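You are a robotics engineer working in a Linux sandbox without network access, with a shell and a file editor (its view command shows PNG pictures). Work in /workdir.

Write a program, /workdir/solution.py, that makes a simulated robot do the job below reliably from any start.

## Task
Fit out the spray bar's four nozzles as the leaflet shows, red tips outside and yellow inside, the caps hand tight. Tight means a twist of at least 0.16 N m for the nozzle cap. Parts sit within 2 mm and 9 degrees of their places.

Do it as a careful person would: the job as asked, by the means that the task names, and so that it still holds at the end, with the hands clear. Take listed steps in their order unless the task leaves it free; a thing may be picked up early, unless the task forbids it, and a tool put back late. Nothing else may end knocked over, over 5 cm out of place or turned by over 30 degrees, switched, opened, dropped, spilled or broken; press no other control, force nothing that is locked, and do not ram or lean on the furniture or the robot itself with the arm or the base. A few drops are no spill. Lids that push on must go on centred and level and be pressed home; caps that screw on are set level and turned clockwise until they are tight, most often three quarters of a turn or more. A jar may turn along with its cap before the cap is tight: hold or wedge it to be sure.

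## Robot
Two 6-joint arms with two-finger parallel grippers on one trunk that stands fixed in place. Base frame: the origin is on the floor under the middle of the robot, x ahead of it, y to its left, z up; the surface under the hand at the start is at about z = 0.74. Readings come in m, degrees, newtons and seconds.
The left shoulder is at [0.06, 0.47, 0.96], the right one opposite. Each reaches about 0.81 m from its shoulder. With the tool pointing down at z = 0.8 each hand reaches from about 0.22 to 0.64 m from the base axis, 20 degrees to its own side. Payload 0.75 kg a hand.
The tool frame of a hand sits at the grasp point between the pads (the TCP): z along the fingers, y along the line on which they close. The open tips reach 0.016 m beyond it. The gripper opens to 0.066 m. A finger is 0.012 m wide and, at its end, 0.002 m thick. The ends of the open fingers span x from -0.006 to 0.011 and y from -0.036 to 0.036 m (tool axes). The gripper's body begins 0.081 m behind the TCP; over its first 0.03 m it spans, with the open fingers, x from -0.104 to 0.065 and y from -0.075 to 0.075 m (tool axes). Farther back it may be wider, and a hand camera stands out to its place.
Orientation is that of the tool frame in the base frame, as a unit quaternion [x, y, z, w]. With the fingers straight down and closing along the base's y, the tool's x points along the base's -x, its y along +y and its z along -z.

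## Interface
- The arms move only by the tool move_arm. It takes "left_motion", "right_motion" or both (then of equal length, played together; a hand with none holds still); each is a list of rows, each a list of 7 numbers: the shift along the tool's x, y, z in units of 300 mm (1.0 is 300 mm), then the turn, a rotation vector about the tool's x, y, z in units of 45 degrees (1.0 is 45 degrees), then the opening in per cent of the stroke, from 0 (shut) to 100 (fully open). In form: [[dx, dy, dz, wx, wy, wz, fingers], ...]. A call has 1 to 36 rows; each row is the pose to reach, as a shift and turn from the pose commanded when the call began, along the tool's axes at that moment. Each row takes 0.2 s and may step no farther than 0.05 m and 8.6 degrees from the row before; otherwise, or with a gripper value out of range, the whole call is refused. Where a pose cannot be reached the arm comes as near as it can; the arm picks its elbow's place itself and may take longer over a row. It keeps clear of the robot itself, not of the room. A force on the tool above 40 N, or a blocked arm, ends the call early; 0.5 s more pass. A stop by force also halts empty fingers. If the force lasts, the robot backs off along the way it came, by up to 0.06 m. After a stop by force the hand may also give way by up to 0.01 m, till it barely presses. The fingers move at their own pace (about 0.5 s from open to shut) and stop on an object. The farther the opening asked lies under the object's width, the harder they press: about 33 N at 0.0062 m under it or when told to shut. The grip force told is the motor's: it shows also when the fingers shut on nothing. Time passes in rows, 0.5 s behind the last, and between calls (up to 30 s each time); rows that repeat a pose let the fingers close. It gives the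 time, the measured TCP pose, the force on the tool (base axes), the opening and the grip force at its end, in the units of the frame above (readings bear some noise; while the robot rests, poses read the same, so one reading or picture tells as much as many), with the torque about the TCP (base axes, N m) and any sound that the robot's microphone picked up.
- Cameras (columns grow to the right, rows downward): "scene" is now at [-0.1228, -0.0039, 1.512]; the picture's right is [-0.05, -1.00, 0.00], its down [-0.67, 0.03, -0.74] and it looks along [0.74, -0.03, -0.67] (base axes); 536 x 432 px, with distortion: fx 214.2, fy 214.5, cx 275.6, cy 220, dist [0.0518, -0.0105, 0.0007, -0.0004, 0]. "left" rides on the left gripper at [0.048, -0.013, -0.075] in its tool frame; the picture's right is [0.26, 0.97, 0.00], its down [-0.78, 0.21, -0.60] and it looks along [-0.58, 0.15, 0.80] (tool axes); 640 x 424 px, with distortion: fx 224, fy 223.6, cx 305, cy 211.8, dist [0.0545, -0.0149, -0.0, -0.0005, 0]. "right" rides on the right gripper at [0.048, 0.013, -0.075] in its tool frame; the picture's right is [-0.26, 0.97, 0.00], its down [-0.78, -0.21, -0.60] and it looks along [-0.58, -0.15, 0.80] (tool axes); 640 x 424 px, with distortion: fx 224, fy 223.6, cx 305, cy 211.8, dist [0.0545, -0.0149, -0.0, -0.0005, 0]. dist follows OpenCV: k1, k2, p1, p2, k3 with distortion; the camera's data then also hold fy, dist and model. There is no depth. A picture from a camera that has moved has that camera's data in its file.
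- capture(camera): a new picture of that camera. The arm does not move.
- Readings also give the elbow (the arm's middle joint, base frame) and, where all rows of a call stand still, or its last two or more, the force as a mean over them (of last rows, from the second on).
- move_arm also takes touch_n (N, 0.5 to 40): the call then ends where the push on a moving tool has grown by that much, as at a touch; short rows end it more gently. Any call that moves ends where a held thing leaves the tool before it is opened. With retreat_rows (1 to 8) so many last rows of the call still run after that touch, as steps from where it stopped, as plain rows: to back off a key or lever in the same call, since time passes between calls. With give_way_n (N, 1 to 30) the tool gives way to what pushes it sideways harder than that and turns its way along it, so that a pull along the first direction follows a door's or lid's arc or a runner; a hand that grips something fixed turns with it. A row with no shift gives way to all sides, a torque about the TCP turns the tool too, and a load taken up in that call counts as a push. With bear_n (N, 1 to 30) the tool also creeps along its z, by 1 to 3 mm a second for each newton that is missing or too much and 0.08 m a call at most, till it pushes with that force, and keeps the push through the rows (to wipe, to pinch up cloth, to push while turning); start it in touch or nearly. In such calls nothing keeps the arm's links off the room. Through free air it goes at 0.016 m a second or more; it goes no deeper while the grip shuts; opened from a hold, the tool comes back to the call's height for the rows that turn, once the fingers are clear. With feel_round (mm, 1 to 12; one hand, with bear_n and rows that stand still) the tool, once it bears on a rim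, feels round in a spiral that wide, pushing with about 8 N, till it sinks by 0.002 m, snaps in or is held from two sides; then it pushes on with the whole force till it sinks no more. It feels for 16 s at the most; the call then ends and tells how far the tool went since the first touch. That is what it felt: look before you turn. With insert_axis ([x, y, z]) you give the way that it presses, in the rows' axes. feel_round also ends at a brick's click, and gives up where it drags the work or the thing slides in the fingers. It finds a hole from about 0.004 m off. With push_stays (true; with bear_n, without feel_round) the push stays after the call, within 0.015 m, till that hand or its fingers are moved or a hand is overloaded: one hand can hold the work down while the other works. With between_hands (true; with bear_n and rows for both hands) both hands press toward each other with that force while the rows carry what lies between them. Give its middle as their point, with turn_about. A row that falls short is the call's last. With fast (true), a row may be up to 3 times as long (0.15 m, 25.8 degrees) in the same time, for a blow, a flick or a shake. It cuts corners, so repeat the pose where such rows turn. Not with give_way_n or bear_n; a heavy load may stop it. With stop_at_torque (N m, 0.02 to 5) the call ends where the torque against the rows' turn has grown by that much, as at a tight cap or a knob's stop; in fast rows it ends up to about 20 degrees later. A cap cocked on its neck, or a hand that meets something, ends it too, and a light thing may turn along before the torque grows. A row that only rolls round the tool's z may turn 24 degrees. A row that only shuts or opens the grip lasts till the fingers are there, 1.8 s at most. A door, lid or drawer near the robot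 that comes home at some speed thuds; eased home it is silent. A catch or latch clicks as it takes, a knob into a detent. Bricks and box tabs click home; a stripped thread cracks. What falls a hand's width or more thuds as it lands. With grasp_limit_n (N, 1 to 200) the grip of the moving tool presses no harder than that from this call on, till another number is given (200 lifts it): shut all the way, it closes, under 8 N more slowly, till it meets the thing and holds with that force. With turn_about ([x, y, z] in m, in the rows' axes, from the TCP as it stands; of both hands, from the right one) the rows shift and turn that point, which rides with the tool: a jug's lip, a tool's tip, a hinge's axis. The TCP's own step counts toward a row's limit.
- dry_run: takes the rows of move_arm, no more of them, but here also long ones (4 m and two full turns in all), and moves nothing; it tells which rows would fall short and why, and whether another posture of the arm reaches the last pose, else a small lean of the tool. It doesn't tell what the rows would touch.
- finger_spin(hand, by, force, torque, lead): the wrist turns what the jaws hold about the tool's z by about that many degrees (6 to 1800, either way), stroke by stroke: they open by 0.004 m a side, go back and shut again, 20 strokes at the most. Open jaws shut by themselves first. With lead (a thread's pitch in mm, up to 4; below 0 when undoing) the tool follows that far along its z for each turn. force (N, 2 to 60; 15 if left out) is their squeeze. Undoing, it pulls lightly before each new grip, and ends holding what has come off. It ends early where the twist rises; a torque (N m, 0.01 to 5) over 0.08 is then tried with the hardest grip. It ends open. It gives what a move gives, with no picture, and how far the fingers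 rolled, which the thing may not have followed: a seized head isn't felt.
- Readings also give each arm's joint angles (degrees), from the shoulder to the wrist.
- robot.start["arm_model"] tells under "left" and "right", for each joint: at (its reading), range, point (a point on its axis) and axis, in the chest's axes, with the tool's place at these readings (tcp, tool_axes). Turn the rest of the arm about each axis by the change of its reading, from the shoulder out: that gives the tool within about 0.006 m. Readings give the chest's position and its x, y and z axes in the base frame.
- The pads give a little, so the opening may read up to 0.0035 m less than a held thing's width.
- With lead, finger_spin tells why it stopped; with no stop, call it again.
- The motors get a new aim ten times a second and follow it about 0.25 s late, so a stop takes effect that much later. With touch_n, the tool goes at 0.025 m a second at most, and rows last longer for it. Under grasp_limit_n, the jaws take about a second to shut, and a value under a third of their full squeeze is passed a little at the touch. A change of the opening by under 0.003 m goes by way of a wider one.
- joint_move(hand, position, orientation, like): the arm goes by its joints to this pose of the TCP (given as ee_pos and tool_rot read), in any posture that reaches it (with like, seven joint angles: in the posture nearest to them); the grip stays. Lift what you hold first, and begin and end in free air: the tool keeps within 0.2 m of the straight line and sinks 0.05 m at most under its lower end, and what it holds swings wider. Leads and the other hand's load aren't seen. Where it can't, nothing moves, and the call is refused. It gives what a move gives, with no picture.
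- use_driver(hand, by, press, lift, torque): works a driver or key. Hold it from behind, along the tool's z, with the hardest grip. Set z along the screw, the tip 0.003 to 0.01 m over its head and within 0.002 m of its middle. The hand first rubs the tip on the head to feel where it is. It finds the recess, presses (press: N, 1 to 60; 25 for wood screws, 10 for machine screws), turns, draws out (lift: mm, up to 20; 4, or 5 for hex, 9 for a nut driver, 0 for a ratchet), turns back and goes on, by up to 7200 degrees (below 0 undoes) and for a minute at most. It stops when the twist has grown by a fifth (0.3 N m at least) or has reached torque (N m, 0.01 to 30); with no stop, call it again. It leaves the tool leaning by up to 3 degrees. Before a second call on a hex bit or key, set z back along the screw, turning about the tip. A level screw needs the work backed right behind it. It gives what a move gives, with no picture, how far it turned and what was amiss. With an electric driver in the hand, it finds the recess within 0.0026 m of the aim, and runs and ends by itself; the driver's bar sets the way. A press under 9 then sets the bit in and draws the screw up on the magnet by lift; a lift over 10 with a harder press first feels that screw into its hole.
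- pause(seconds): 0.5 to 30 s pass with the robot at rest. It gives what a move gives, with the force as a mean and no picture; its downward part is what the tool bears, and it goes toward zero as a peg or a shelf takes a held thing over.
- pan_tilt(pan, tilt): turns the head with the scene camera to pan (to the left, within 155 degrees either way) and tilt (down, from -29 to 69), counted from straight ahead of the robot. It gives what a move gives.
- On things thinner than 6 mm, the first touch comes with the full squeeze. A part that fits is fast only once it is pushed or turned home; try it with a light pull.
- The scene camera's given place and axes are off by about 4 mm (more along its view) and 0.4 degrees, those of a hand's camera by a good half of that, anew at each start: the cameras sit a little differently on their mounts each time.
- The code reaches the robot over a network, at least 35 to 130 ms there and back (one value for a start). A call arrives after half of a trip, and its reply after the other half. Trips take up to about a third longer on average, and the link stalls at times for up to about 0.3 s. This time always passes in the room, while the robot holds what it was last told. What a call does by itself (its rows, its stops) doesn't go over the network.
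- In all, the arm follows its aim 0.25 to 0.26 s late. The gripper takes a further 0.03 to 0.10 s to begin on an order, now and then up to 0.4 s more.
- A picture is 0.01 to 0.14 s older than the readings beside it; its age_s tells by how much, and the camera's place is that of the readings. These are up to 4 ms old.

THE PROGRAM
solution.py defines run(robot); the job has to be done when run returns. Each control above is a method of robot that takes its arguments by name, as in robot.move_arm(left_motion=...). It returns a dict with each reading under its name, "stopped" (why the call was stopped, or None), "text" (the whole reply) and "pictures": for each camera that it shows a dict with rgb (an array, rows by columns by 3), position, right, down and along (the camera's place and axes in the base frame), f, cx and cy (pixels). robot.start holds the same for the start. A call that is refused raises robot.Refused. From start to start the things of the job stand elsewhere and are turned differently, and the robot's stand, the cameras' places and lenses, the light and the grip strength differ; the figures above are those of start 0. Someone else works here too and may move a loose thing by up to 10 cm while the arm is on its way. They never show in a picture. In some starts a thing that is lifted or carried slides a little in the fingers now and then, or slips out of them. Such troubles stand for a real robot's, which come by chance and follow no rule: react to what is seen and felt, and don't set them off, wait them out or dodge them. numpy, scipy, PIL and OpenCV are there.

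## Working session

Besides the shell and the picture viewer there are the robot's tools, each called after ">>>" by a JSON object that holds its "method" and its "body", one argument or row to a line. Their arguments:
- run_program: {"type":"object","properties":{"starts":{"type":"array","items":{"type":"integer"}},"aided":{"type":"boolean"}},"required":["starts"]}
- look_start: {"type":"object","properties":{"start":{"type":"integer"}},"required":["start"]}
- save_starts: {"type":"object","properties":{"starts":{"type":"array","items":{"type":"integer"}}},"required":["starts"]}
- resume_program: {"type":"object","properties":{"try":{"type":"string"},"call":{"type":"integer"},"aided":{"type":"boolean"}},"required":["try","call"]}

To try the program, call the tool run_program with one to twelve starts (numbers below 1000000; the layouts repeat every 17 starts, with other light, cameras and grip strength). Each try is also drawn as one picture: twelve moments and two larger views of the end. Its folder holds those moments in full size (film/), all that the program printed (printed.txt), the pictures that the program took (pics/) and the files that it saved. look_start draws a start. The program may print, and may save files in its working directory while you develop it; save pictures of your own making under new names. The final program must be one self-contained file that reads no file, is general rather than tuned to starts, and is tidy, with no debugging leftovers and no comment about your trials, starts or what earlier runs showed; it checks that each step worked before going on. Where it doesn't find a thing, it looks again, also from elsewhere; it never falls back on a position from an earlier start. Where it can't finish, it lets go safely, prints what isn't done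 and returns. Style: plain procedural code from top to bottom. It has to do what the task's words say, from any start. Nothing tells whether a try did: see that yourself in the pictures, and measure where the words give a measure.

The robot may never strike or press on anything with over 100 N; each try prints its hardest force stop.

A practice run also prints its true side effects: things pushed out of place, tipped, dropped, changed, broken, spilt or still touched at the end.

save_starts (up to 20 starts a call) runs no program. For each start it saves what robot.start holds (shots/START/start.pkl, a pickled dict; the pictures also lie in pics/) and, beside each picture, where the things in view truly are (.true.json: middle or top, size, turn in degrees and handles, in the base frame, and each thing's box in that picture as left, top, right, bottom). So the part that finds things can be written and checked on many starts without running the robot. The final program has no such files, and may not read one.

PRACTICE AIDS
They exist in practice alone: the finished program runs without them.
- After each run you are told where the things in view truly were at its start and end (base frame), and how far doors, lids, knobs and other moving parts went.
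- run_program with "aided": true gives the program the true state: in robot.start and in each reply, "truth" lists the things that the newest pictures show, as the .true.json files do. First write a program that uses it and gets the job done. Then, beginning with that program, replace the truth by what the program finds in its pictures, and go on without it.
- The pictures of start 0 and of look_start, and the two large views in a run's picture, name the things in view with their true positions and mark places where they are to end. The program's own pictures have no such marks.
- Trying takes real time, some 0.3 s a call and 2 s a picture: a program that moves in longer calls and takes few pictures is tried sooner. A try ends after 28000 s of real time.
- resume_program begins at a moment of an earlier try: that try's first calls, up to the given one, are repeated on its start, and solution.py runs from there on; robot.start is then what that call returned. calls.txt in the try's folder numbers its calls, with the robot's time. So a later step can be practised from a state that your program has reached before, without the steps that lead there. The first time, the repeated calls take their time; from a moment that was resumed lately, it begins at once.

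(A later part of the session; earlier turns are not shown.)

```bash
cd /workdir && cat src/30_edges.py src/40_motion.py src/50_looking.py
```

```text
# ---------------------------------------------------------------- pictures

def project(lens, points):
    """Pixels of points given in the camera's own frame."""
    fx, fy, cx, cy, k1, k2, p1, p2, k3 = lens
    depth = np.maximum(points[..., 2], 1.0)
    x, y = points[..., 0] / depth, points[..., 1] / depth
    r2 = np.minimum(x * x + y * y, 4.0)
    radial = 1 + r2 * (k1 + r2 * (k2 + r2 * k3))
    inside = r2 < 4.0
    u = x * radial + inside * (2 * p1 * x * y + p2 * (r2 + 2 * x * x))
    v = y * radial + inside * (2 * p2 * x * y + p1 * (r2 + 2 * y * y))
    return np.stack([fx * u + cx, fy * v + cy], axis=-1)


def pixels_of(view, points):
    return project(view["lens"], apply(inverse(view["camera"]), points))


def rays_of(view, pixels):
    fx, fy, cx, cy = view["lens"][:4]
    matrix = np.array([[fx, 0, cx], [0, fy, cy], [0, 0, 1]])
    flat = cv2.undistortPoints(np.reshape(pixels, (-1, 1, 2)).astype(float), matrix,
                               view["lens"][4:])[:, 0]
    return unit(np.c_[flat, np.ones(len(flat))]) @ view["camera"][:3, :3].T


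def sample(image, pixels):
    """The image's values at an (n, m, 2) array of pixels."""
    return cv2.remap(image, pixels.astype(np.float32), None, cv2.INTER_LINEAR)


def is_free(view, pixels):
    """Which pixels lie in the picture and clear of the fingers."""
    rows, columns = view["free"].shape
    u = np.clip(np.rint(pixels[..., 0]), 0, columns - 1).astype(int)
    v = np.clip(np.rint(pixels[..., 1]), 0, rows - 1).astype(int)
    return view["free"][v, u] > 0


def strongest(change, colour, steps, favour):
    """Place, strength and index of the best edge along each row of colour changes."""
    strength = (colour @ change.transpose(0, 2, 1)).max(axis=1)
    before, middle, after = strength[:, :-2], strength[:, 1:-1], strength[:, 2:]
    peaks = np.where((middle >= before) & (middle > after), np.maximum(middle, 0), 0)
    best = np.arange(len(peaks)), (peaks * favour).argmax(axis=1)
    bend = np.minimum(before[best] - 2 * middle[best] + after[best], -1e-6)
    offset = steps[best[1]] + np.clip(0.25 * (before[best] - after[best]) / bend, -0.25, 0.25)
    return offset, np.where((peaks * favour)[best] > 0, peaks[best], 0), best[1]


def match_edges(view, model, place, reach, screens=()):
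    """Search the picture across the model's outline, up to reach pixels either way.

    Gives the edge points, how many pixels each moves outward per mm of shift, the offsets at
    which edges were found, and how clear these are (0 to 1). Screens are (solid, pose) pairs
    that may stand in front.
    """
    eye = view["camera"][:3, 3]
    chosen, across = outline(model, apply(inverse(place), eye))
    points = apply(place, model["rows"][chosen, 0])
    keep = is_free(view, pixels_of(view, points))
    for solid, frame in screens:
        keep &= entry_along(solid, apply(inverse(frame), eye), (points - eye) @ frame[:3, :3]) > 0.98
    chosen, points, across = chosen[keep], points[keep], across[keep] @ place[:3, :3].T
    if not len(chosen):
        return {"points": points, "slope": points, "offset": np.zeros(0), "clear": np.zeros(0),
                "chosen": chosen}
    spread = pixels_of(view, points[:, None] + 0.05 * np.vstack([np.zeros(3), np.eye(3)]))
    pixels, per_mm = spread[:, 0], (spread[:, 1:] - spread[:, :1]) / 0.05
    along = unit(np.einsum("nk,nkp->np", model["rows"][chosen, 1] @ place[:3, :3].T, per_mm))
    normal = along[:, ::-1] * (1, -1)
    normal *= np.sign(np.einsum("nk,nkp,np->n", across, per_mm, normal))[:, None]
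    steps = np.arange(-reach - 1.5, reach + 1.51, 0.5)
    line = pixels[:, None] + steps[:, None] * normal[:, None]
    profile = 25 + sum(sample(view["smooth"], line + side * along[:, None]) / 3.0
                       for side in (-1, 0, 1))
    change, level = profile[:, 4:] - profile[:, :-4], profile[:, 2:-2]
    colour, steps = model["colour"][chosen], steps[3:-3]
    rough, _, best = strongest(change / level, colour, steps, np.exp(-0.7 * (steps / reach) ** 2))
    level = level[np.arange(len(best)), best + 1][:, None]
    offset, strength, _ = strongest(change / level, colour, steps,
                                    np.abs(steps - rough[:, None]) < 1.3)
    clear = np.clip((strength - 0.03) / 0.12, 0, 1)
    clear *= is_free(view, pixels + offset[:, None] * normal)
    return {"points": points, "slope": np.einsum("nkp,np->nk", per_mm, normal), "offset": offset,
            "clear": clear, "chosen": chosen}


def twist_rows(match, centre):
    """Pixels that each edge moves for a shift and a small turn about the centre."""
    return np.c_[match["slope"], np.cross(match["points"] - centre, match["slope"])]


def robust_step(rows, offsets, clear, state, spread, tolerance):
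    """The step that best explains the offsets, with state kept to about its spread."""
    prior = np.diag(1.0 / np.asarray(spread, float) ** 2)
    step = np.zeros(rows.shape[1])
    for scale in tolerance * np.array([3, 2, 1.4, 1, 1, 1]):
        weight = clear / (1 + ((offsets - rows @ step) / scale) ** 2) ** 2
        step = np.linalg.solve((rows.T * weight) @ rows + prior,
                               rows.T @ (weight * offsets) - prior @ state)
    return step


def agreement(match, tolerance=1.0):
    return match["clear"] * np.exp(-0.5 * (match["offset"] / tolerance) ** 2)


def joined(matches):
    return {key: np.concatenate([match[key] for match in matches]) for key in matches[0]}


def fit_pose(views, model, place, spread, reaches, screens=()):
    """Move the model, by about spread (shift, then turn), till its outline fits the pictures.

    Of several pictures each has a little play, as its camera's place is not known exactly.
    """
    plays = np.repeat([view.get("play", 0.5 * (len(views) > 1)) for view in views], 3)
    spread = np.maximum(np.r_[spread, plays], 1e-6)
    state = np.zeros(len(spread))
    for reach in reaches:
        matches = [match_edges({**view, "camera": shifted(view["camera"], -play)}, model, place,
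                               reach, screens) for view, play in zip(views, state[6:].reshape(-1, 3))]
        match = joined(matches)
        rows = np.c_[twist_rows(match, place[:3, 3]), block_diag(*[m["slope"] for m in matches])]
        step = robust_step(rows, match["offset"], match["clear"], state, spread, reach / 3)
        match["offset"] = match["offset"] - rows @ step
        state += step
        place = pose(place[:3, 3] + step[:3], rotation(step[3:6]) @ place[:3, :3])
    return place, match


def share_seen(match):
    tolerance = np.hypot(0.55, 0.4 * np.linalg.norm(match["slope"], axis=1))
    return agreement(match, tolerance).sum() / (len(match["offset"]) + 3)


def best_fit(views, model, guesses, spread, reaches, screens=()):
    """The best of the fits from these poses, and the share of its outline that was seen."""
    for stage, kept in ((reaches[:2], 5), (reaches[1:], 1)):
        fits = [fit_pose(views, model, guess, spread, stage, screens) for guess in guesses]
        fits = sorted(fits, key=lambda fit: -share_seen(fit[1]))[:kept]
        guesses = [place for place, _ in fits]
    return guesses[0], share_seen(fits[0][1])


# ---------------------------------------------------------------- motion

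CLEAR_HEIGHT = TABLE_TOP + 112
BOARD_TO_LEAFLET = 165.0


def take_readings(world, reply):
    for hand, arm in world["arms"].items():
        rough = np.radians(reply[hand + "_joint angles"])[JOINTS]
        arm["q"] = refine_joints(arm, tool_pose(reply, hand), rough)
        arm["width"] = 1000 * reply[hand + "_grip_width"]


def between(start, end, shift_step, turn_step):
    """Evenly spaced poses that lead from one pose to another."""
    shift, swing = end[:3, 3] - start[:3, 3], rotation_vector(end[:3, :3] @ start[:3, :3].T)
    count = int(np.ceil(max(1, length(shift) / shift_step, length(swing) / turn_step)))
    return [pose(start[:3, 3] + part * shift, rotation(part * swing) @ start[:3, :3])
            for part in np.arange(1, count + 1) / count]


def send(world, arm, aims, opening, **options):
    """Command these tool poses, one after the other; tells whether the twist stopped the arm."""
    arm["opening"] = arm["opening"] if opening is None else float(opening)
    aims = [aim for ends in zip([arm["aim"], *aims], aims) for aim in between(*ends, 48, 0.145)]
    for first in range(0, len(aims), 36):
        batch = aims[first:first + 36]
        rows = [[*(step[:3, 3] / 300).round(8).tolist(),
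                 *(np.degrees(rotation_vector(step[:3, :3])) / 45).round(8).tolist(),
                 100 * arm["opening"] / STROKE] for step in inverse(arm["aim"]) @ np.array(batch)]
        reply = world["robot"].move_arm(**{arm["hand"] + "_motion": rows}, **options)
        take_readings(world, reply)
        arm["aim"] = batch[-1]
        trace(world, arm, "move", reply, options=options)  #dev
        hindrance = reply["stopped"] or next((key for key in reply if "out of reach" in key), None)
        if hindrance:
            note("HINDRANCE", hindrance, reply.get(hindrance))  #dev
            for each in world["arms"].values():
                each["way"], each["aim_known"] = np.zeros(6), False
                each["aim"] = forward(each, each["q"] + lag(each, each["q"]))[0]
            if "torque grew" in hindrance:
                return True
            raise RuntimeError(f"the robot reports: {hindrance}")
    return False


def set_fingers(world, arm, opening, **options):
    send(world, arm, [arm["aim"]], opening, **options)


def lag(arm, q):
    """A joint's aim less its angle, by friction and sag; it depends on the way it last turned."""
    reach = length((apply(forward(arm, q)[0], -WRIST_TO_TOOL * Z) - arm["points"][1])[:2])
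    friction = np.array([0.12, 0.0018 * reach, 0.43, 0.17, 0.17, 0.17])
    return np.radians(arm["way"] * friction - [0, 0.33 + friction[1] + arm["sag"], 0.45, 0, 0.05, 0])


def drive(world, arm, path, opening=None, sinking=False, **options):
    """Take the arm through these joint angles, each aim leading by the joint's lag."""
    if any(q is None for q in path):
        raise RuntimeError(f"a pose is out of the {arm['hand']} arm's reach")
    aims = []
    for previous, q in zip([arm["q"], *path], path):
        arm["way"] = np.clip(0.7 * arm["way"] + 1500 * (q - previous), -1, 1)
        arm["way"][1] = 1 if sinking else arm["way"][1]
        aims.append(forward(arm, q + lag(arm, q))[0])
    return send(world, arm, aims, opening, **options)


def steering(arm, point):
    """Turns of the shoulder and the wrist that shift a point of the hand by 1 mm along each axis."""
    tool, jacobian = forward(arm, arm["q"] + arm["offsets"])
    lever = apply(tool @ arm["end"], point) - tool[:3, 3]
    rows = np.vstack([jacobian[:3] + np.cross(jacobian[3:].T, lever).T, jacobian[5]])
    turns = np.zeros((6, 3))
    turns[[1, 3, 4, 5]] = np.linalg.inv(rows[:, [1, 3, 4, 5]])[:, :3]
    return turns.T


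def nudge(world, arm, point, shifts):
    """Take a point of the hand through small shifts. The shoulder, which sticks, never rises."""
    turns = steering(arm, point)
    steps = np.asarray(shifts) @ turns
    steps -= np.outer(np.minimum(steps[:, 1], 0) / turns[2, 1], turns[2])
    drive(world, arm, list(arm["q"] + steps), sinking=steps[-1, 1] > 0.0003)


def straight_path(arm, start, end, pace):
    """Joint angles along the straight way between two poses of the fingers' ends."""
    path = [solve_joints(arm, grip) for grip in between(start, end, pace, 0.08)]
    return [q for q in path if q is not None] or [arm["q"]]


def glide(world, arm, grip, opening=None, pace=15.0):
    drive(world, arm, straight_path(arm, grip_pose(arm), grip, pace), opening)


def kept_clear(world, arm, q):
    """The posture q, with the hand moved over the bar and the deck, and in front of the leaflet."""
    wall = np.inf if world["board"] is None else world["board"][0, 3] + BOARD_TO_LEAFLET
    for _ in range(2):
        corners = apply(grip_pose(arm, q), np.vstack([np.zeros(3), *HAND_BODY]))
        floor = np.where(corners[:, 0] < DECK_FRONT + 25, DECK_TOP + 25, CLEAR_HEIGHT)
        shift = min(0, wall - corners[:, 0].max()) * X + max(0, (floor - corners[:, 2]).max()) * Z
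        rows = forward(arm, q)[1][:3, :3]
        q = q + np.r_[np.linalg.solve(rows.T @ rows + 900 * np.eye(3), rows.T @ shift), 0, 0, 0]
    return q


def raised(grip):
    return shifted(grip, max(0.0, CLEAR_HEIGHT - grip[2, 3]) * Z)


def reset_aim(world, arm):
    """Rise into free air, and give the arm an aim that is known exactly."""
    if grip_pose(arm)[2, 3] < CLEAR_HEIGHT:
        glide(world, arm, shifted(raised(grip_pose(arm)), 10 * Z))
    aim = forward(arm, arm["q"] + lag(arm, arm["q"]))[0]
    reply = world["robot"].joint_move(
        hand=arm["hand"], position=(aim[:3, 3] / 1000).tolist(),
        orientation=Rotation.from_matrix(aim[:3, :3]).as_quat().tolist(),
        like=np.degrees(np.insert(arm["q"], 2, 0.0)).tolist())
    arm["aim"], arm["aim_known"] = aim, True
    before = grip_pose(arm)  #dev
    take_readings(world, reply)
    trace(world, arm, "joint", reply); note("reset", arm["hand"], (grip_pose(arm) - before)[:3, 3])  #dev


def travel(world, arm, grip, opening=None):
    """Go up, over everything on the board, and straight down to this pose."""
    if solve_joints(arm, grip) is None:
        raise RuntimeError(f"a pose is out of the {arm['hand']} arm's reach")
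    if not arm["aim_known"]:
        reset_aim(world, arm)
    here, arm["sag"] = grip_pose(arm), 0.0
    rise = straight_path(arm, here, raised(here), 20)
    descent = straight_path(arm, grip, raised(grip), 20)[::-1]
    change = descent[0] - rise[-1]
    ways = [kept_clear(world, arm, rise[-1] + part * change) for part in np.linspace(0, 1, 13)]
    steps = [inverse(forward(arm, a)[0]) @ forward(arm, b)[0] for a, b in zip(ways, ways[1:])]
    rows = np.cumsum([0] + [max(length(step[:3, 3]) / 28, length(rotation_vector(step[:3, :3])) / 0.09)
                            for step in steps])
    marks = np.linspace(0, rows[-1], int(rows[-1]) + 2)[1:-1]
    over = np.transpose([np.interp(marks, rows, joint) for joint in np.transpose(ways)])
    drive(world, arm, [*rise, *over, *descent, solve_joints(arm, grip)], opening)


def settle(world, arm, goal, point=np.zeros(3), tolerance=1.0):
    """Bring a point of the hand down to the goal in small steps; gives the error that is left."""
    for tries_left in range(5, -1, -1):
        error = goal - apply(grip_pose(arm), point)
        if arm["way"][1] > 0.95:
            lead = refine_joints(arm, arm["aim"], arm["q"]) - arm["q"] - lag(arm, arm["q"])
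            arm["sag"] = np.clip(arm["sag"] - np.degrees(lead[1]), -0.4, 0.5)
        if not tries_left or (length(error[:2]) < tolerance and error[2] > -1):
            world["settles"] = 5 - tries_left  #dev
            return error
        overshoot = np.clip(0.7 - 0.15 * error[2], 0.7, 2.3)
        count = 1 + int(length(error) / 3)
        nudge(world, arm, point, np.outer(np.arange(1, count + 1) / count, error + overshoot * Z))


def park(world, arm):
    """Go to the arm's own side, out of the other arm's way."""
    place = pose((330, 480 * SIDE[arm["hand"]], 960), hand_axes(180, 0))
    if length((grip_pose(arm) - place)[:3, 3]) > 40:
        travel(world, arm, place)


def make_way(world, arm):
    for other in world["arms"].values():
        if other is not arm:
            park(world, other)


# ---------------------------------------------------------------- looking and calibrating

def make_view(picture):
    free = np.zeros(picture["rgb"].shape[:2], np.uint8)
    free[3:-3, 3:-3] = 1
    return {"smooth": cv2.GaussianBlur(np.asarray(picture["rgb"], np.uint8), (0, 0), 0.7),
            "lens": np.r_[picture["f"], picture["fy"], picture["cx"], picture["cy"], picture["dist"]],
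            "camera": camera_pose(picture), "free": free}


def mask_fingers(arm, view, margin=5):
    view["free"][3:-3, 3:-3] = 1
    for side in (-1, 1):
        corners = apply(inverse(arm["camera"]), on_finger(FINGER_HULL, view["width"], side))
        hull = cv2.convexHull(np.rint(project(view["lens"], corners)).astype(np.int32))
        cv2.fillConvexPoly(view["free"], hull, 0)
        cv2.polylines(view["free"], [hull], True, 0, margin)


def look(world, arm):
    """A picture from this hand, placed by the arm's readings."""
    reply = world["robot"].capture(camera=arm["hand"])
    view = make_view(reply["pictures"][arm["hand"]])
    view.update(hand=arm["hand"], q=arm["q"], width=arm["width"], camera=true_camera(arm, arm["q"]))
    mask_fingers(arm, view)
    trace(world, arm, "look", reply, view=view)  #dev
    return view


def find_board(world):
    """The board's pose from the head camera: the greenest rectangle of its size."""
    view = make_view(world["robot"].capture(camera="scene")["pictures"]["scene"])
    world["calls"] += 1  #dev
    height, step = TABLE_TOP + BOARD_THICK, 4.0
    grid = np.stack([*np.mgrid[100:900:step, -700:700:step], np.full((200, 350), height)], axis=-1)
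    colours = np.log(10.0 + sample(view["smooth"], pixels_of(view, grid)))
    green = np.clip(colours[..., 1] - colours[..., 0], -0.3, 0.3).astype(np.float32)
    offsets = np.stack([*np.mgrid[-55:56, -95:96], np.zeros((111, 191))], axis=-1) * step
    found = []
    for yaw in range(-12, 13):
        beyond = (np.abs((offsets @ turn(Z, yaw))[..., :2]) - BOARD_HALF).max(axis=-1)
        pattern = (-np.sign(beyond) * (np.abs(beyond) < 25)).astype(np.float32)
        scores = cv2.filter2D(green, -1, pattern / np.abs(pattern).sum())
        best = np.unravel_index(scores.argmax(), scores.shape)
        found.append((scores[best], pose(grid[best], turn(Z, yaw))))
    score, board = max(found, key=lambda item: item[0])
    note("board", score, board[:3, 3], board[1, 0])  #dev
    if score < 0.03:
        raise RuntimeError("the board was not seen")
    return board


def calibrate_fingers(arm, views):
    """Find where the hand's camera sits from where it sees the ends of the open fingers."""
    blend = {"smooth": sum(view["smooth"] / np.float32(len(views)) for view in views),
             "lens": views[0]["lens"], "camera": arm["camera"],
             "free": np.ones_like(views[0]["free"])}
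    guesses = [pose((x, y, z)) for x in (-4, 0, 4) for y in (-4, 0, 4) for z in (-5, 0, 5)]
    place, score = best_fit([blend], finger_edges(np.median([view["width"] for view in views])),
                            guesses, [3, 3, 3, 0, 0, 0], (10, 6, 3, 2))
    note("fingers", arm["hand"], place[:3, 3], score)  #dev
    if score < 0.6:
        raise RuntimeError("the fingers were not seen")
    arm["camera"] = inverse(place) @ arm["camera"]
    for view in views:
        mask_fingers(arm, view)


def arm_rows(arm, q, match):
    """Pixels that edges move with errors in the arm's base, its joints and its hand."""
    tool, jacobian = forward(arm, q + arm["offsets"])
    grip = grip_pose(arm, q)
    return -np.c_[twist_rows(match, arm["points"][1]), twist_rows(match, tool[:3, 3]) @ jacobian,
                  twist_rows(match, grip[:3, 3]) @ block_diag(grip[:3, :3], grip[:3, :3])]


def calibrate_arms(world, views):
    """Fit the errors in each arm's geometry, and the board's place, to the pictures."""
    state, board = np.zeros(39), world["board"]
    spread = ([1.5] * 3 + [0.01] * 3 + [0.05] * 6 + [1] * 3 + [0.005] * 3) * 2 + [4, 4, 0.01]
    for reach in (36, 24, 14, 9, 6, 4, 3, 3, None):
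        for arm, errors in zip(world["arms"].values(), state[:36].reshape(2, 6, 3)):
            shoulder = arm["points"][1]
            arm["base"] = pose(shoulder + errors[0], rotation(errors[1])) @ pose(-shoulder)
            arm["offsets"] = errors[2:4].flatten()
            arm["end"] = pose(FINGERTIP + errors[4], rotation(errors[5]))
        world["board"] = pose(board[:3, 3] + (*state[36:38], 0),
                              rotation(state[38] * Z) @ board[:3, :3])
        world["bar"] = world["board"] @ BAR_ON_BOARD
        if reach is None:
            break
        rows, matches = [], []
        for view in views:
            arm, column = world["arms"][view["hand"]], 18 * HANDS.index(view["hand"])
            view["camera"] = true_camera(arm, view["q"])
            for model, place in ((BOARD, world["board"]), (BAR, world["bar"])):
                match = match_edges(view, model, place, reach)
                match["clear"] *= (reach < 10) | (model["tone"][match["chosen"]] == "green")
                block = np.zeros((len(match["offset"]), len(state)))
                block[:, column:column + 18] = arm_rows(arm, view["q"], match)
                block[:, 36:] = twist_rows(match, world["board"][:3, 3])[:, [0, 1, 5]]
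                rows.append(block)
                matches.append(match)
        match = joined(matches)
        state += robust_step(np.vstack(rows), match["offset"], 0.6 / reach * match["clear"], state,
                             spread, reach / 3)
    note("calibration", (state * (([1] * 3 + [57.3] * 9 + [1] * 3 + [57.3] * 3) * 2 + [1, 1, 57.3])).round(1), agreement(match, 2).mean(), agreement(match, .7).mean())  #dev
    if agreement(match, 2).mean() < 0.35:
        raise RuntimeError("the pictures do not fit the board")


def place_camera(world, view):
    """Correct the camera's pose by the edges of the board and the bar."""
    state = np.zeros(6)
    for reach in (6, 3, 2):
        eye = view["camera"][:3, 3]
        matches = [match_edges(view, BOARD, world["board"], reach),
                   match_edges(view, BAR, world["bar"], reach)]
        match = joined(matches)
        step = robust_step(-twist_rows(match, eye), match["offset"], 0.3 * match["clear"], state,
                           [1.2] * 3 + [0.004] * 3, reach / 3)
        state += step
        view["camera"] = pose(eye + step[:3], rotation(step[3:]) @ view["camera"][:3, :3])
    view["fit"] = state * [1, 1, 1, 57.3, 57.3, 57.3], agreement(match).sum()  #dev


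def sight(world, arm):
    """A picture placed by the board and the bar, with the way from it to the arm's own reckoning."""
    view = look(world, arm)
    place_camera(world, view)
    view["to_arm"] = true_camera(arm, view["q"]) @ inverse(view["camera"])
    return view


def viewpoint(arm, point, preferred, lean=30.0):
    """An easy pose with the fingers' ends at the point, its heading near the preferred one."""
    choices = []
    for heading in range(0, 360, 15):
        grip = pose(point, hand_axes(preferred + heading, lean))
        room = length((apply(grip, (-60, 0, -130)) - arm["points"][1])[:2])
        if room > 190 and ease(arm, solve_joints(arm, grip)) > 8:
            choices.append((min(heading, 360 - heading), grip))
    return min(choices, key=lambda choice: choice[0])[1] if choices else None


def survey(world, arm):
    """Pictures of this arm's side of the table from many postures."""
    views, side = [], SIDE[arm["hand"]]
    for x, height, swing, across in ((-185, 125, 40, (-110, 10, 130, 250, 370)),
                                     (-60, 150, 180, (420, 300, 180)),
                                     (40, 125, -35, (420, 290, 160, 40)),
                                     (-70, 125, -30, (-100, 20, 170))):
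        for y in across:
            point = np.array([world["board"][0, 3] + x, side * y, TABLE_TOP + height])
            reach = (point - arm["points"][1]) * (1, 1, 0)
            point += unit(reach) * max(0.0, 260 - length(reach))
            grip = viewpoint(arm, point, bearing(arm, point) + side * swing)
            if grip is not None:
                travel(world, arm, grip, STROKE)
                views.append(look(world, arm))
    park(world, arm)
    return views
```

```bash
cd /workdir && cat src/60_finding.py src/70_planning.py
```

```text
# ---------------------------------------------------------------- finding the parts

CELL = 1.5
LEAST_SCORE, SURE_SCORE = 0.3, 0.55  # a score is the share of a part's outline that shows

# What marks a part in a map from above: the map's height over the ground, a mix of its colours,
# the size of the spot, the radius at which the spot has ended, and its least strength.
CUES = [
    (("red",), 6, (1, -1.3, 0.3), 2.5, 13, 0.15),
    (("blue",), 6, (-0.5, -0.5, 1), 2.5, 13, 0.15),
    (("yellow", "core"), 6, (0.3, 0.7, -1), 2.5, 13, 0.1),
    (("cap",), 6, (0.3, -1.3, 1), 6, 23, 0.015),
    (("strainer",), 24, (-0.33, -0.33, -0.33), 1, 5.5, 0.15),
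    (("strainer",), 6, (0.53, -0.53, 1), 2.5, 16, 0.12),
    (("strainer",), 6, (1, -1, 0), 2.5, 16, 0.035),
]


def on_board(world, points):
    return apply(inverse(world["board"]), points)


def beyond_board(world, points):
    return (np.abs(on_board(world, points)[..., :2]) - BOARD_HALF).max(axis=-1)


def ground(world, points, margin=0.0):
    """The height of the board or the table under these points."""
    return TABLE_TOP + BOARD_THICK * (beyond_board(world, points) < margin)


def board_screen(world):
    return [(BOARD["solids"][0], world["board"])]


def depth_below(kind, axes):
    """How far a part that is turned like this reaches down from its middle."""
    return -(PARTS[kind]["rows"][:, 0] @ axes[2]).min()


def gap_under(world, kind, place):
    """How far a part in this pose keeps from the table and the board."""
    points = apply(place, PARTS[kind]["rows"][:, 0])
    heights = points[:, 2] - TABLE_TOP
    return np.minimum(heights, np.maximum(heights - BOARD_THICK, beyond_board(world, points))).min()


def half_height(kind):
    return depth_below(kind, np.eye(3))


def tilt_of(place):
    return angle_between(place[:3, 2], Z)


def colour_map(views, grid):
    """The mean logarithmic colour that the pictures show at these points, and how many do."""
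    total, weights, counts = 0.0, 1e-6, 0
    for view in views:
        pixels, rays = pixels_of(view, grid), grid - view["camera"][:3, 3]
        distance = np.linalg.norm(rays, axis=-1)
        seen = is_free(view, pixels) & (rays[..., 2] < -0.6 * distance)
        weight = (seen * (200 / distance) ** 3)[..., None]
        total = total + weight * np.log(15.0 + sample(view["smooth"], pixels))
        weights, counts = weights + weight, counts + seen
    return (total / weights).astype(np.float32), counts


def spots(values, size, radius, least):
    """The cells that stand out from nearly all of a ring around them, strongest first."""
    cells = np.stack(np.indices(values.shape)[::-1], axis=-1)
    fine = cv2.GaussianBlur(values, (0, 0), min(size, 2) / CELL)
    around = np.sort([sample(fine, cells + offset) for offset in circle(radius / CELL, 12)], axis=0)
    strength = cv2.GaussianBlur(values, (0, 0), size / CELL) - around[-3]
    strength = cv2.GaussianBlur(strength, (0, 0), 0.5 * size / CELL)
    peaks = np.argwhere((strength == cv2.dilate(strength, np.ones((13, 13)))) & (strength > least))
    return sorted(map(tuple, peaks), key=lambda peak: -strength[peak])


def resting_poses(kind, point, tilts):
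    """Ways in which a part may stand, lean or lie on this point."""
    turns = [turn(Z, side) @ turn(Y, tilt) @ turn(Z, 30 * (side >= 180))
             for tilt in tilts for side in (range(0, 360, 30) if tilt % 180 else (0, 20, 40))]
    return [pose(point + depth_below(kind, axes) * Z, axes) for axes in turns]


def nearest_views(views, point, count):
    seeing = [view for view in views if is_free(view, pixels_of(view, point))]
    return sorted(seeing, key=lambda view: length(view["camera"][:3, 3] - point))[:count]


def make_part(kind, place, score):
    if kind == "core" and place[2, 2] < 0:  # a core is the same either way up
        place = place @ pose(axes=turn(X, 180))
    return {"kind": kind, "place": place, "score": score, "inspected": False, "floor": 0.0}


def identify(world, views, kinds, point):
    """The part of one of these kinds that best explains what the pictures show on this point.

    Unless it may lean on the board's edge, a part most likely stands level. A core's outline
    fits a yellow tip better than the other way round, so the tip is given a lead.
    """
    fits, may_lean = [], -3 < beyond_board(world, point) < 20
    for kind in kinds:
        for tilts, play, favour in (((0, 180), 0.0, 0.01 if may_lean else 0.12), ((40, 90, 140), 0.2, 0)):
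            ends = (-8, 0, 8) if play and kind == "strainer" else (0,)
            guesses = [guess @ pose(end * Z) for guess in resting_poses(kind, point, tilts)
                       for end in ends if not end or abs(guess[2, 2]) < 0.1]
            spread = [3, 3, 2 if play else 0.15, play, play, 0.2]
            place, score = best_fit(views, PARTS[kind], guesses, spread, (6, 4, 3, 2),
                                    board_screen(world))
            score -= 0.04 * max(0.0, abs(gap_under(world, kind, place)) - 1.5)
            fits.append((score + favour + 0.06 * (kind == "yellow"), make_part(kind, place, score)))
    return max(fits, key=lambda fit: fit[0])[1]


def best_score_at(parts, point):
    return max((part["score"] for part in parts
                if length((part["place"][:3, 3] - point)[:2]) < RADII[part["kind"]] + 4), default=0)


def find_parts(world, views):
    """The loose parts that the pictures show."""
    cells = np.stack(np.mgrid[-205:170:CELL, -600:560:CELL], axis=-1)
    grid = apply(world["board"], np.dstack([cells, np.zeros(cells.shape[:2])]))
    grid[..., 2] = ground(world, grid, 1.0)
    maps = {height: colour_map(views, grid + height * Z) for height in (6, 24)}
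    covered = cv2.erode(np.uint8(maps[6][1] >= 2), np.ones((11, 11))) > 0
    for x, y, halves in ((0, 0, (10, 150)), (22, 0, (36, 15)), *[(*n[:2, 3], (18, 18)) for n in NECKS]):
        covered &= (np.abs(cells - BAR_ON_BOARD[:2, 3] - (x, y)) > halves).any(axis=-1)
    for holder in HOLDERS:
        covered &= np.linalg.norm(cells - holder[:2, 3], axis=-1) > 11
    parts = []
    for kinds, height, mix, size, edge, least in CUES:
        for cell in spots(maps[height][0] @ np.float32(mix), size, edge, least):
            if covered[cell] and best_score_at(parts, grid[cell]) < SURE_SCORE:
                parts.append(identify(world, nearest_views(views, grid[cell] + 6 * Z, 6), kinds,
                                      grid[cell]))
    return [part for part in parts
            if part["score"] >= max(LEAST_SCORE + 0.07, best_score_at(parts, part["place"][:3, 3]))]


def take_stock(world):
    """Look the table over with both hands: calibrate the arms, find the board and the parts."""
    make_way(world, None)
    world["board"], views = find_board(world), []
    for arm in world["arms"].values():
        own = survey(world, arm)
        calibrate_fingers(arm, own)
        views += own
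    calibrate_arms(world, views)
    for view in views:
        place_camera(world, view)
    world["parts"] = find_parts(world, views)
    note("parts", *["%s %.2f t%d" % (p["kind"][:3], p["score"], tilt_of(p["place"])) for p in world["parts"]])  #dev


def views_around(world, arm, point, heading):
    """Close, slanting pictures of a point from the sides that the arm can reach."""
    views = []
    for side in heading + np.arange(0, 360, 90):
        for lean in (-15, 0, 15, 30):
            axes = hand_axes(side, lean)
            line_of_sight = axes @ unit(np.array([-0.3, 0.0, 1.0]))
            eye = point + line_of_sight * (point[2] - CLEAR_HEIGHT - 80) / -line_of_sight[2]
            grip = pose(eye - axes @ arm["camera"][:3, 3], axes)
            grip[2, 3] = max(grip[2, 3], CLEAR_HEIGHT)
            if ease(arm, solve_joints(arm, grip)) > 4 and headroom(world, arm, grip, STROKE) > 0:
                travel(world, arm, grip, STROKE)
                views.append(sight(world, arm))
                break
    return views


def inspect(world, arm, part):
    """Find from close by how a part stands or lies."""
    centre = part["place"][:3, 3]
    make_way(world, arm)
    views = views_around(world, arm, centre, azimuth(part["place"][:3, 2]) + 20)
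    if len(views) > 1:
        part.update(identify(world, views, [part["kind"]], np.r_[centre[:2], ground(world, centre)]))
    part["inspected"] = True
    note("  inspect", part["kind"], [v["n"] for v in views], part["score"], part["place"][:3, 3], "tilt", tilt_of(part["place"]), azimuth(part["place"][:3, 2]), true(centre))  #dev


# ---------------------------------------------------------------- planning grasps

# Over a part's middle: where the fingers end if it stands, and where they pinch it if it lies.
GRIP_END = {"strainer": 8.0, "core": 0.8, "red": 0.0, "yellow": 0.0, "cap": -1.0}
PINCH = {"strainer": 10.0, "core": 1.5, "red": 1.5, "yellow": 1.5, "cap": 3.0}
SLANT = {"strainer": 0, "core": -8, "red": -8, "yellow": -8, "cap": 0}  # as it enters a neck
TOPPLE = {"strainer": 15, "core": 37, "red": 31, "yellow": 31, "cap": 40}  # it rights itself from here
LEAN_RANGE = (-45, 40)


def hand_pieces(width):
    return [on_finger(FINGER, width, side) for side in (-1, 1)] + HAND_BODY


def headroom(world, arm, grip, width):
    """How far the hand keeps from the ground, the bar's frame, things beside the board and the robot."""
    corners = apply(grip, np.vstack(hand_pieces(width)))
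    away = np.linalg.norm(corners - grip[:3, 3], axis=1)
    ahead, beside, _ = on_board(world, corners).T
    floor = ground(world, corners, -2.0)
    floor[(np.abs(beside) > BOARD_HALF[1] + 90) & (away > 70) & (ahead > -BOARD_HALF[0])] += 30
    floor[(np.abs(ahead - BAR_ON_BOARD[0, 3]) < 26) & (np.abs(beside) < 161)] += 9.5
    floor[corners[:, 0] < DECK_FRONT] = DECK_TOP
    floor[ahead > BOARD_TO_LEAFLET] = 1200
    from_shoulder = np.linalg.norm((corners - arm["points"][1])[:, :2], axis=1).min()
    return min((corners[:, 2] - floor - 0.04 * np.maximum(away - 25, 0)).min(), from_shoulder - 150)


def obstacles(world, point, but=None):
    """Points on the edges of all that stands near this point."""
    things = [(BOARD, world["board"])]
    things += [(PARTS[part["kind"]], part["place"]) for part in world["parts"] if part is not but]
    points = np.vstack([apply(place, solid["rows"][:, 0])
                        for model, place in things for solid in model["solids"]])
    return points[np.linalg.norm(points - point, axis=1) < 220]


def clearance(grip, width, points):
    """How far the hand keeps from these points, less a margin that grows toward the wrist."""
    points = apply(inverse(grip), points)
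    margin = 0.04 * np.maximum(np.linalg.norm(points, axis=1) - 25, 0)
    planes = [ConvexHull(piece).equations for piece in hand_pieces(width)]
    return min(((points @ plane[:, :3].T + plane[:, 3]).max(axis=1) - margin).min(initial=50.0)
               for plane in planes)


def reach_ease(arm, grip):
    """The ease of a pose and of the way straight down to it."""
    return min(ease(arm, solve_joints(arm, end)) for end in (grip, raised(grip)))


def merit(world, arm, grip, width, points):
    """How good a pose is to take or leave a part in; minus infinity if it can't be taken."""
    if headroom(world, arm, grip, width) < 0.5 or (easy := reach_ease(arm, grip)) < 3:
        return -np.inf
    room = clearance(grip, width, points)
    return 0.3 * min(easy, 15) + 1.5 * min(room, 5) + 8 * min(room - 2, 0)


def is_level(part):
    return not 20 < tilt_of(part["place"]) < 160


def lowest_corner(grip):
    return apply(grip, FINGER_END)[:, 2].min()


def grasp_on(part, grasp):
    """The pose in which the fingers' ends pinch the end of the part that is toward the hand.

    A grasp is the hand's heading and lean, and by how much it keeps ahead of the part's middle.
    """
    (heading, lean, ahead), place, kind = grasp, part["place"], part["kind"]
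    axes, middle = hand_axes(heading, lean), place[:3, 3] + ahead * turn(Z, heading) @ X
    if is_level(part):
        grip = pose(middle + GRIP_END[kind] * Z, axes) @ pose(np.clip(lean / 4, -5.4, 5.4) * X)
    else:
        toward_hand = -np.sign(place[:3, 2] @ axes[:, 2]) * place[:3, 2]
        grip = pose(middle + PINCH[kind] * toward_hand, axes) @ pose(3.5 * Z)
    floor = max(part["floor"], place[2, 3] - depth_below(kind, place[:3, :3]))
    return shifted(grip, max(0.0, floor + 1.3 - lowest_corner(grip)) * Z)


def lean_to_stand(part, heading, lean):
    """The hand's lean at which the part, once taken like this, is upright."""
    axis = part["place"][:3, 2] @ turn(Z, heading)
    return wrapped(lean - np.degrees(np.arctan2(-axis[0], axis[2])))


def open_width(kind):
    return 2 * RADII[kind] + 13


def plan_grasp(world, arm, part, leans, shifts=(0,)):
    """The best grasp with one of these leans and shifts, and its merit."""
    place, kind, choices = part["place"], part["kind"], [(-np.inf, ())]
    points = obstacles(world, place[:3, 3], part)
    headings = range(0, 360, 15) if is_level(part) else azimuth(place[:3, 2]) + np.r_[0:360:7.5]
    for heading, lean, ahead in product(headings, leans, shifts):
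        skew = abs(90 - angle_between(turn(Z, heading) @ Y, place[:3, 2]))
        if skew > (7 if kind == "strainer" and not is_level(part) else 24):
            continue
        upright = lean_to_stand(part, heading, lean)
        beyond = abs(upright - np.clip(upright, *LEAN_RANGE))
        grip = grasp_on(part, (heading, lean, ahead))
        misses = sum(length((grip - other) / (1, 1, 1, 20)) < 1 for other in arm["tried"])
        cost = (0.15 * skew + 0.06 * abs(lean - 32) + (0.7 + 0.9 * is_level(part)) * abs(ahead)
                + 4 * misses + 0.15 * beyond + 3 * (beyond > TOPPLE[kind] - 7))
        choices.append((merit(world, arm, grip, open_width(kind), points) - cost,
                        (heading, lean, ahead)))
    return max(choices)


def neck_top(world, index):
    return (world["bar"] @ NECKS[index])[:3, 3]


def neck_heading(world, arm, index, lean):
    """The ease and heading of the best posture over a neck, with the camera on top."""
    top = neck_top(world, index)
    headings = bearing(arm, top) + np.array([-35, -25, -15, 15, 25, 35])
    return max((reach_ease(arm, pose(top + 3 * Z, hand_axes(heading, lean)) @ pose(2 * X)), heading)
               for heading in headings)


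def fitting_leans(world, arm, kind, index):
    """The leans with which this arm may take an upright part so as to fit it on this neck."""
    return [lean for lean in (24, 32, 37, 41)
            if neck_heading(world, arm, index, lean + SLANT[kind])[0] > 3]


def free_spots(world, wanted):
    """Points on the front of the board, those with most room and near the wanted one first."""
    cells = np.mgrid[-120:11:13, -285:286:15, 0:1].reshape(3, -1).T
    points = apply(world["board"], cells)
    points = points[np.argsort(np.linalg.norm(points - wanted, axis=1))[:150]]
    others = obstacles(world, points[0])[:, :2]
    value = [min(np.linalg.norm(others - point[:2], axis=1).min(), 45) - 0.08 * length(point - wanted)
             for point in points]
    return points[np.argsort(value)[::-1]]


def plan_release(world, arm, kind, held, wanted, taker=None, leans=()):
    """Where to set a held part down: upright if the hand can lean so far, else on its side.

    A part that ends upright is put where the taker, if there is one, can take it with these leans.
    """
    upright = np.degrees(np.arctan2(held[0, 2], -held[2, 2]))
    lean = np.clip(upright, *LEAN_RANGE)
    stands = abs(upright - lean) < TOPPLE[kind]
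    if not stands:
        lean = np.clip(upright - 90 * np.sign(upright), *LEAN_RANGE)
    for spot in free_spots(world, wanted)[:40]:
        points, choices = obstacles(world, spot), []
        for swing in range(0, 360, 20) if stands else (-100, -80, 80, 100):
            axes = hand_axes(bearing(arm, spot) + swing, lean)
            place = pose(spot + depth_below(kind, axes @ held[:3, :3]) * Z, axes @ held[:3, :3])
            grip = place @ inverse(held)
            grip = shifted(grip, max(0.0, spot[2] + 1 - lowest_corner(grip)) * Z)
            choices.append((merit(world, arm, grip, open_width(kind), points), grip, place))
        value, grip, place = max(choices, key=lambda choice: choice[0])
        part = make_part(kind, pose(spot + half_height(kind) * Z) if stands else place, 1.0)
        if value > 6 and not (stands and taker and plan_grasp(world, taker, part, leans)[0] < 6):
            return grip, part
    raise RuntimeError(f"there is no room to set a {kind} down")
```

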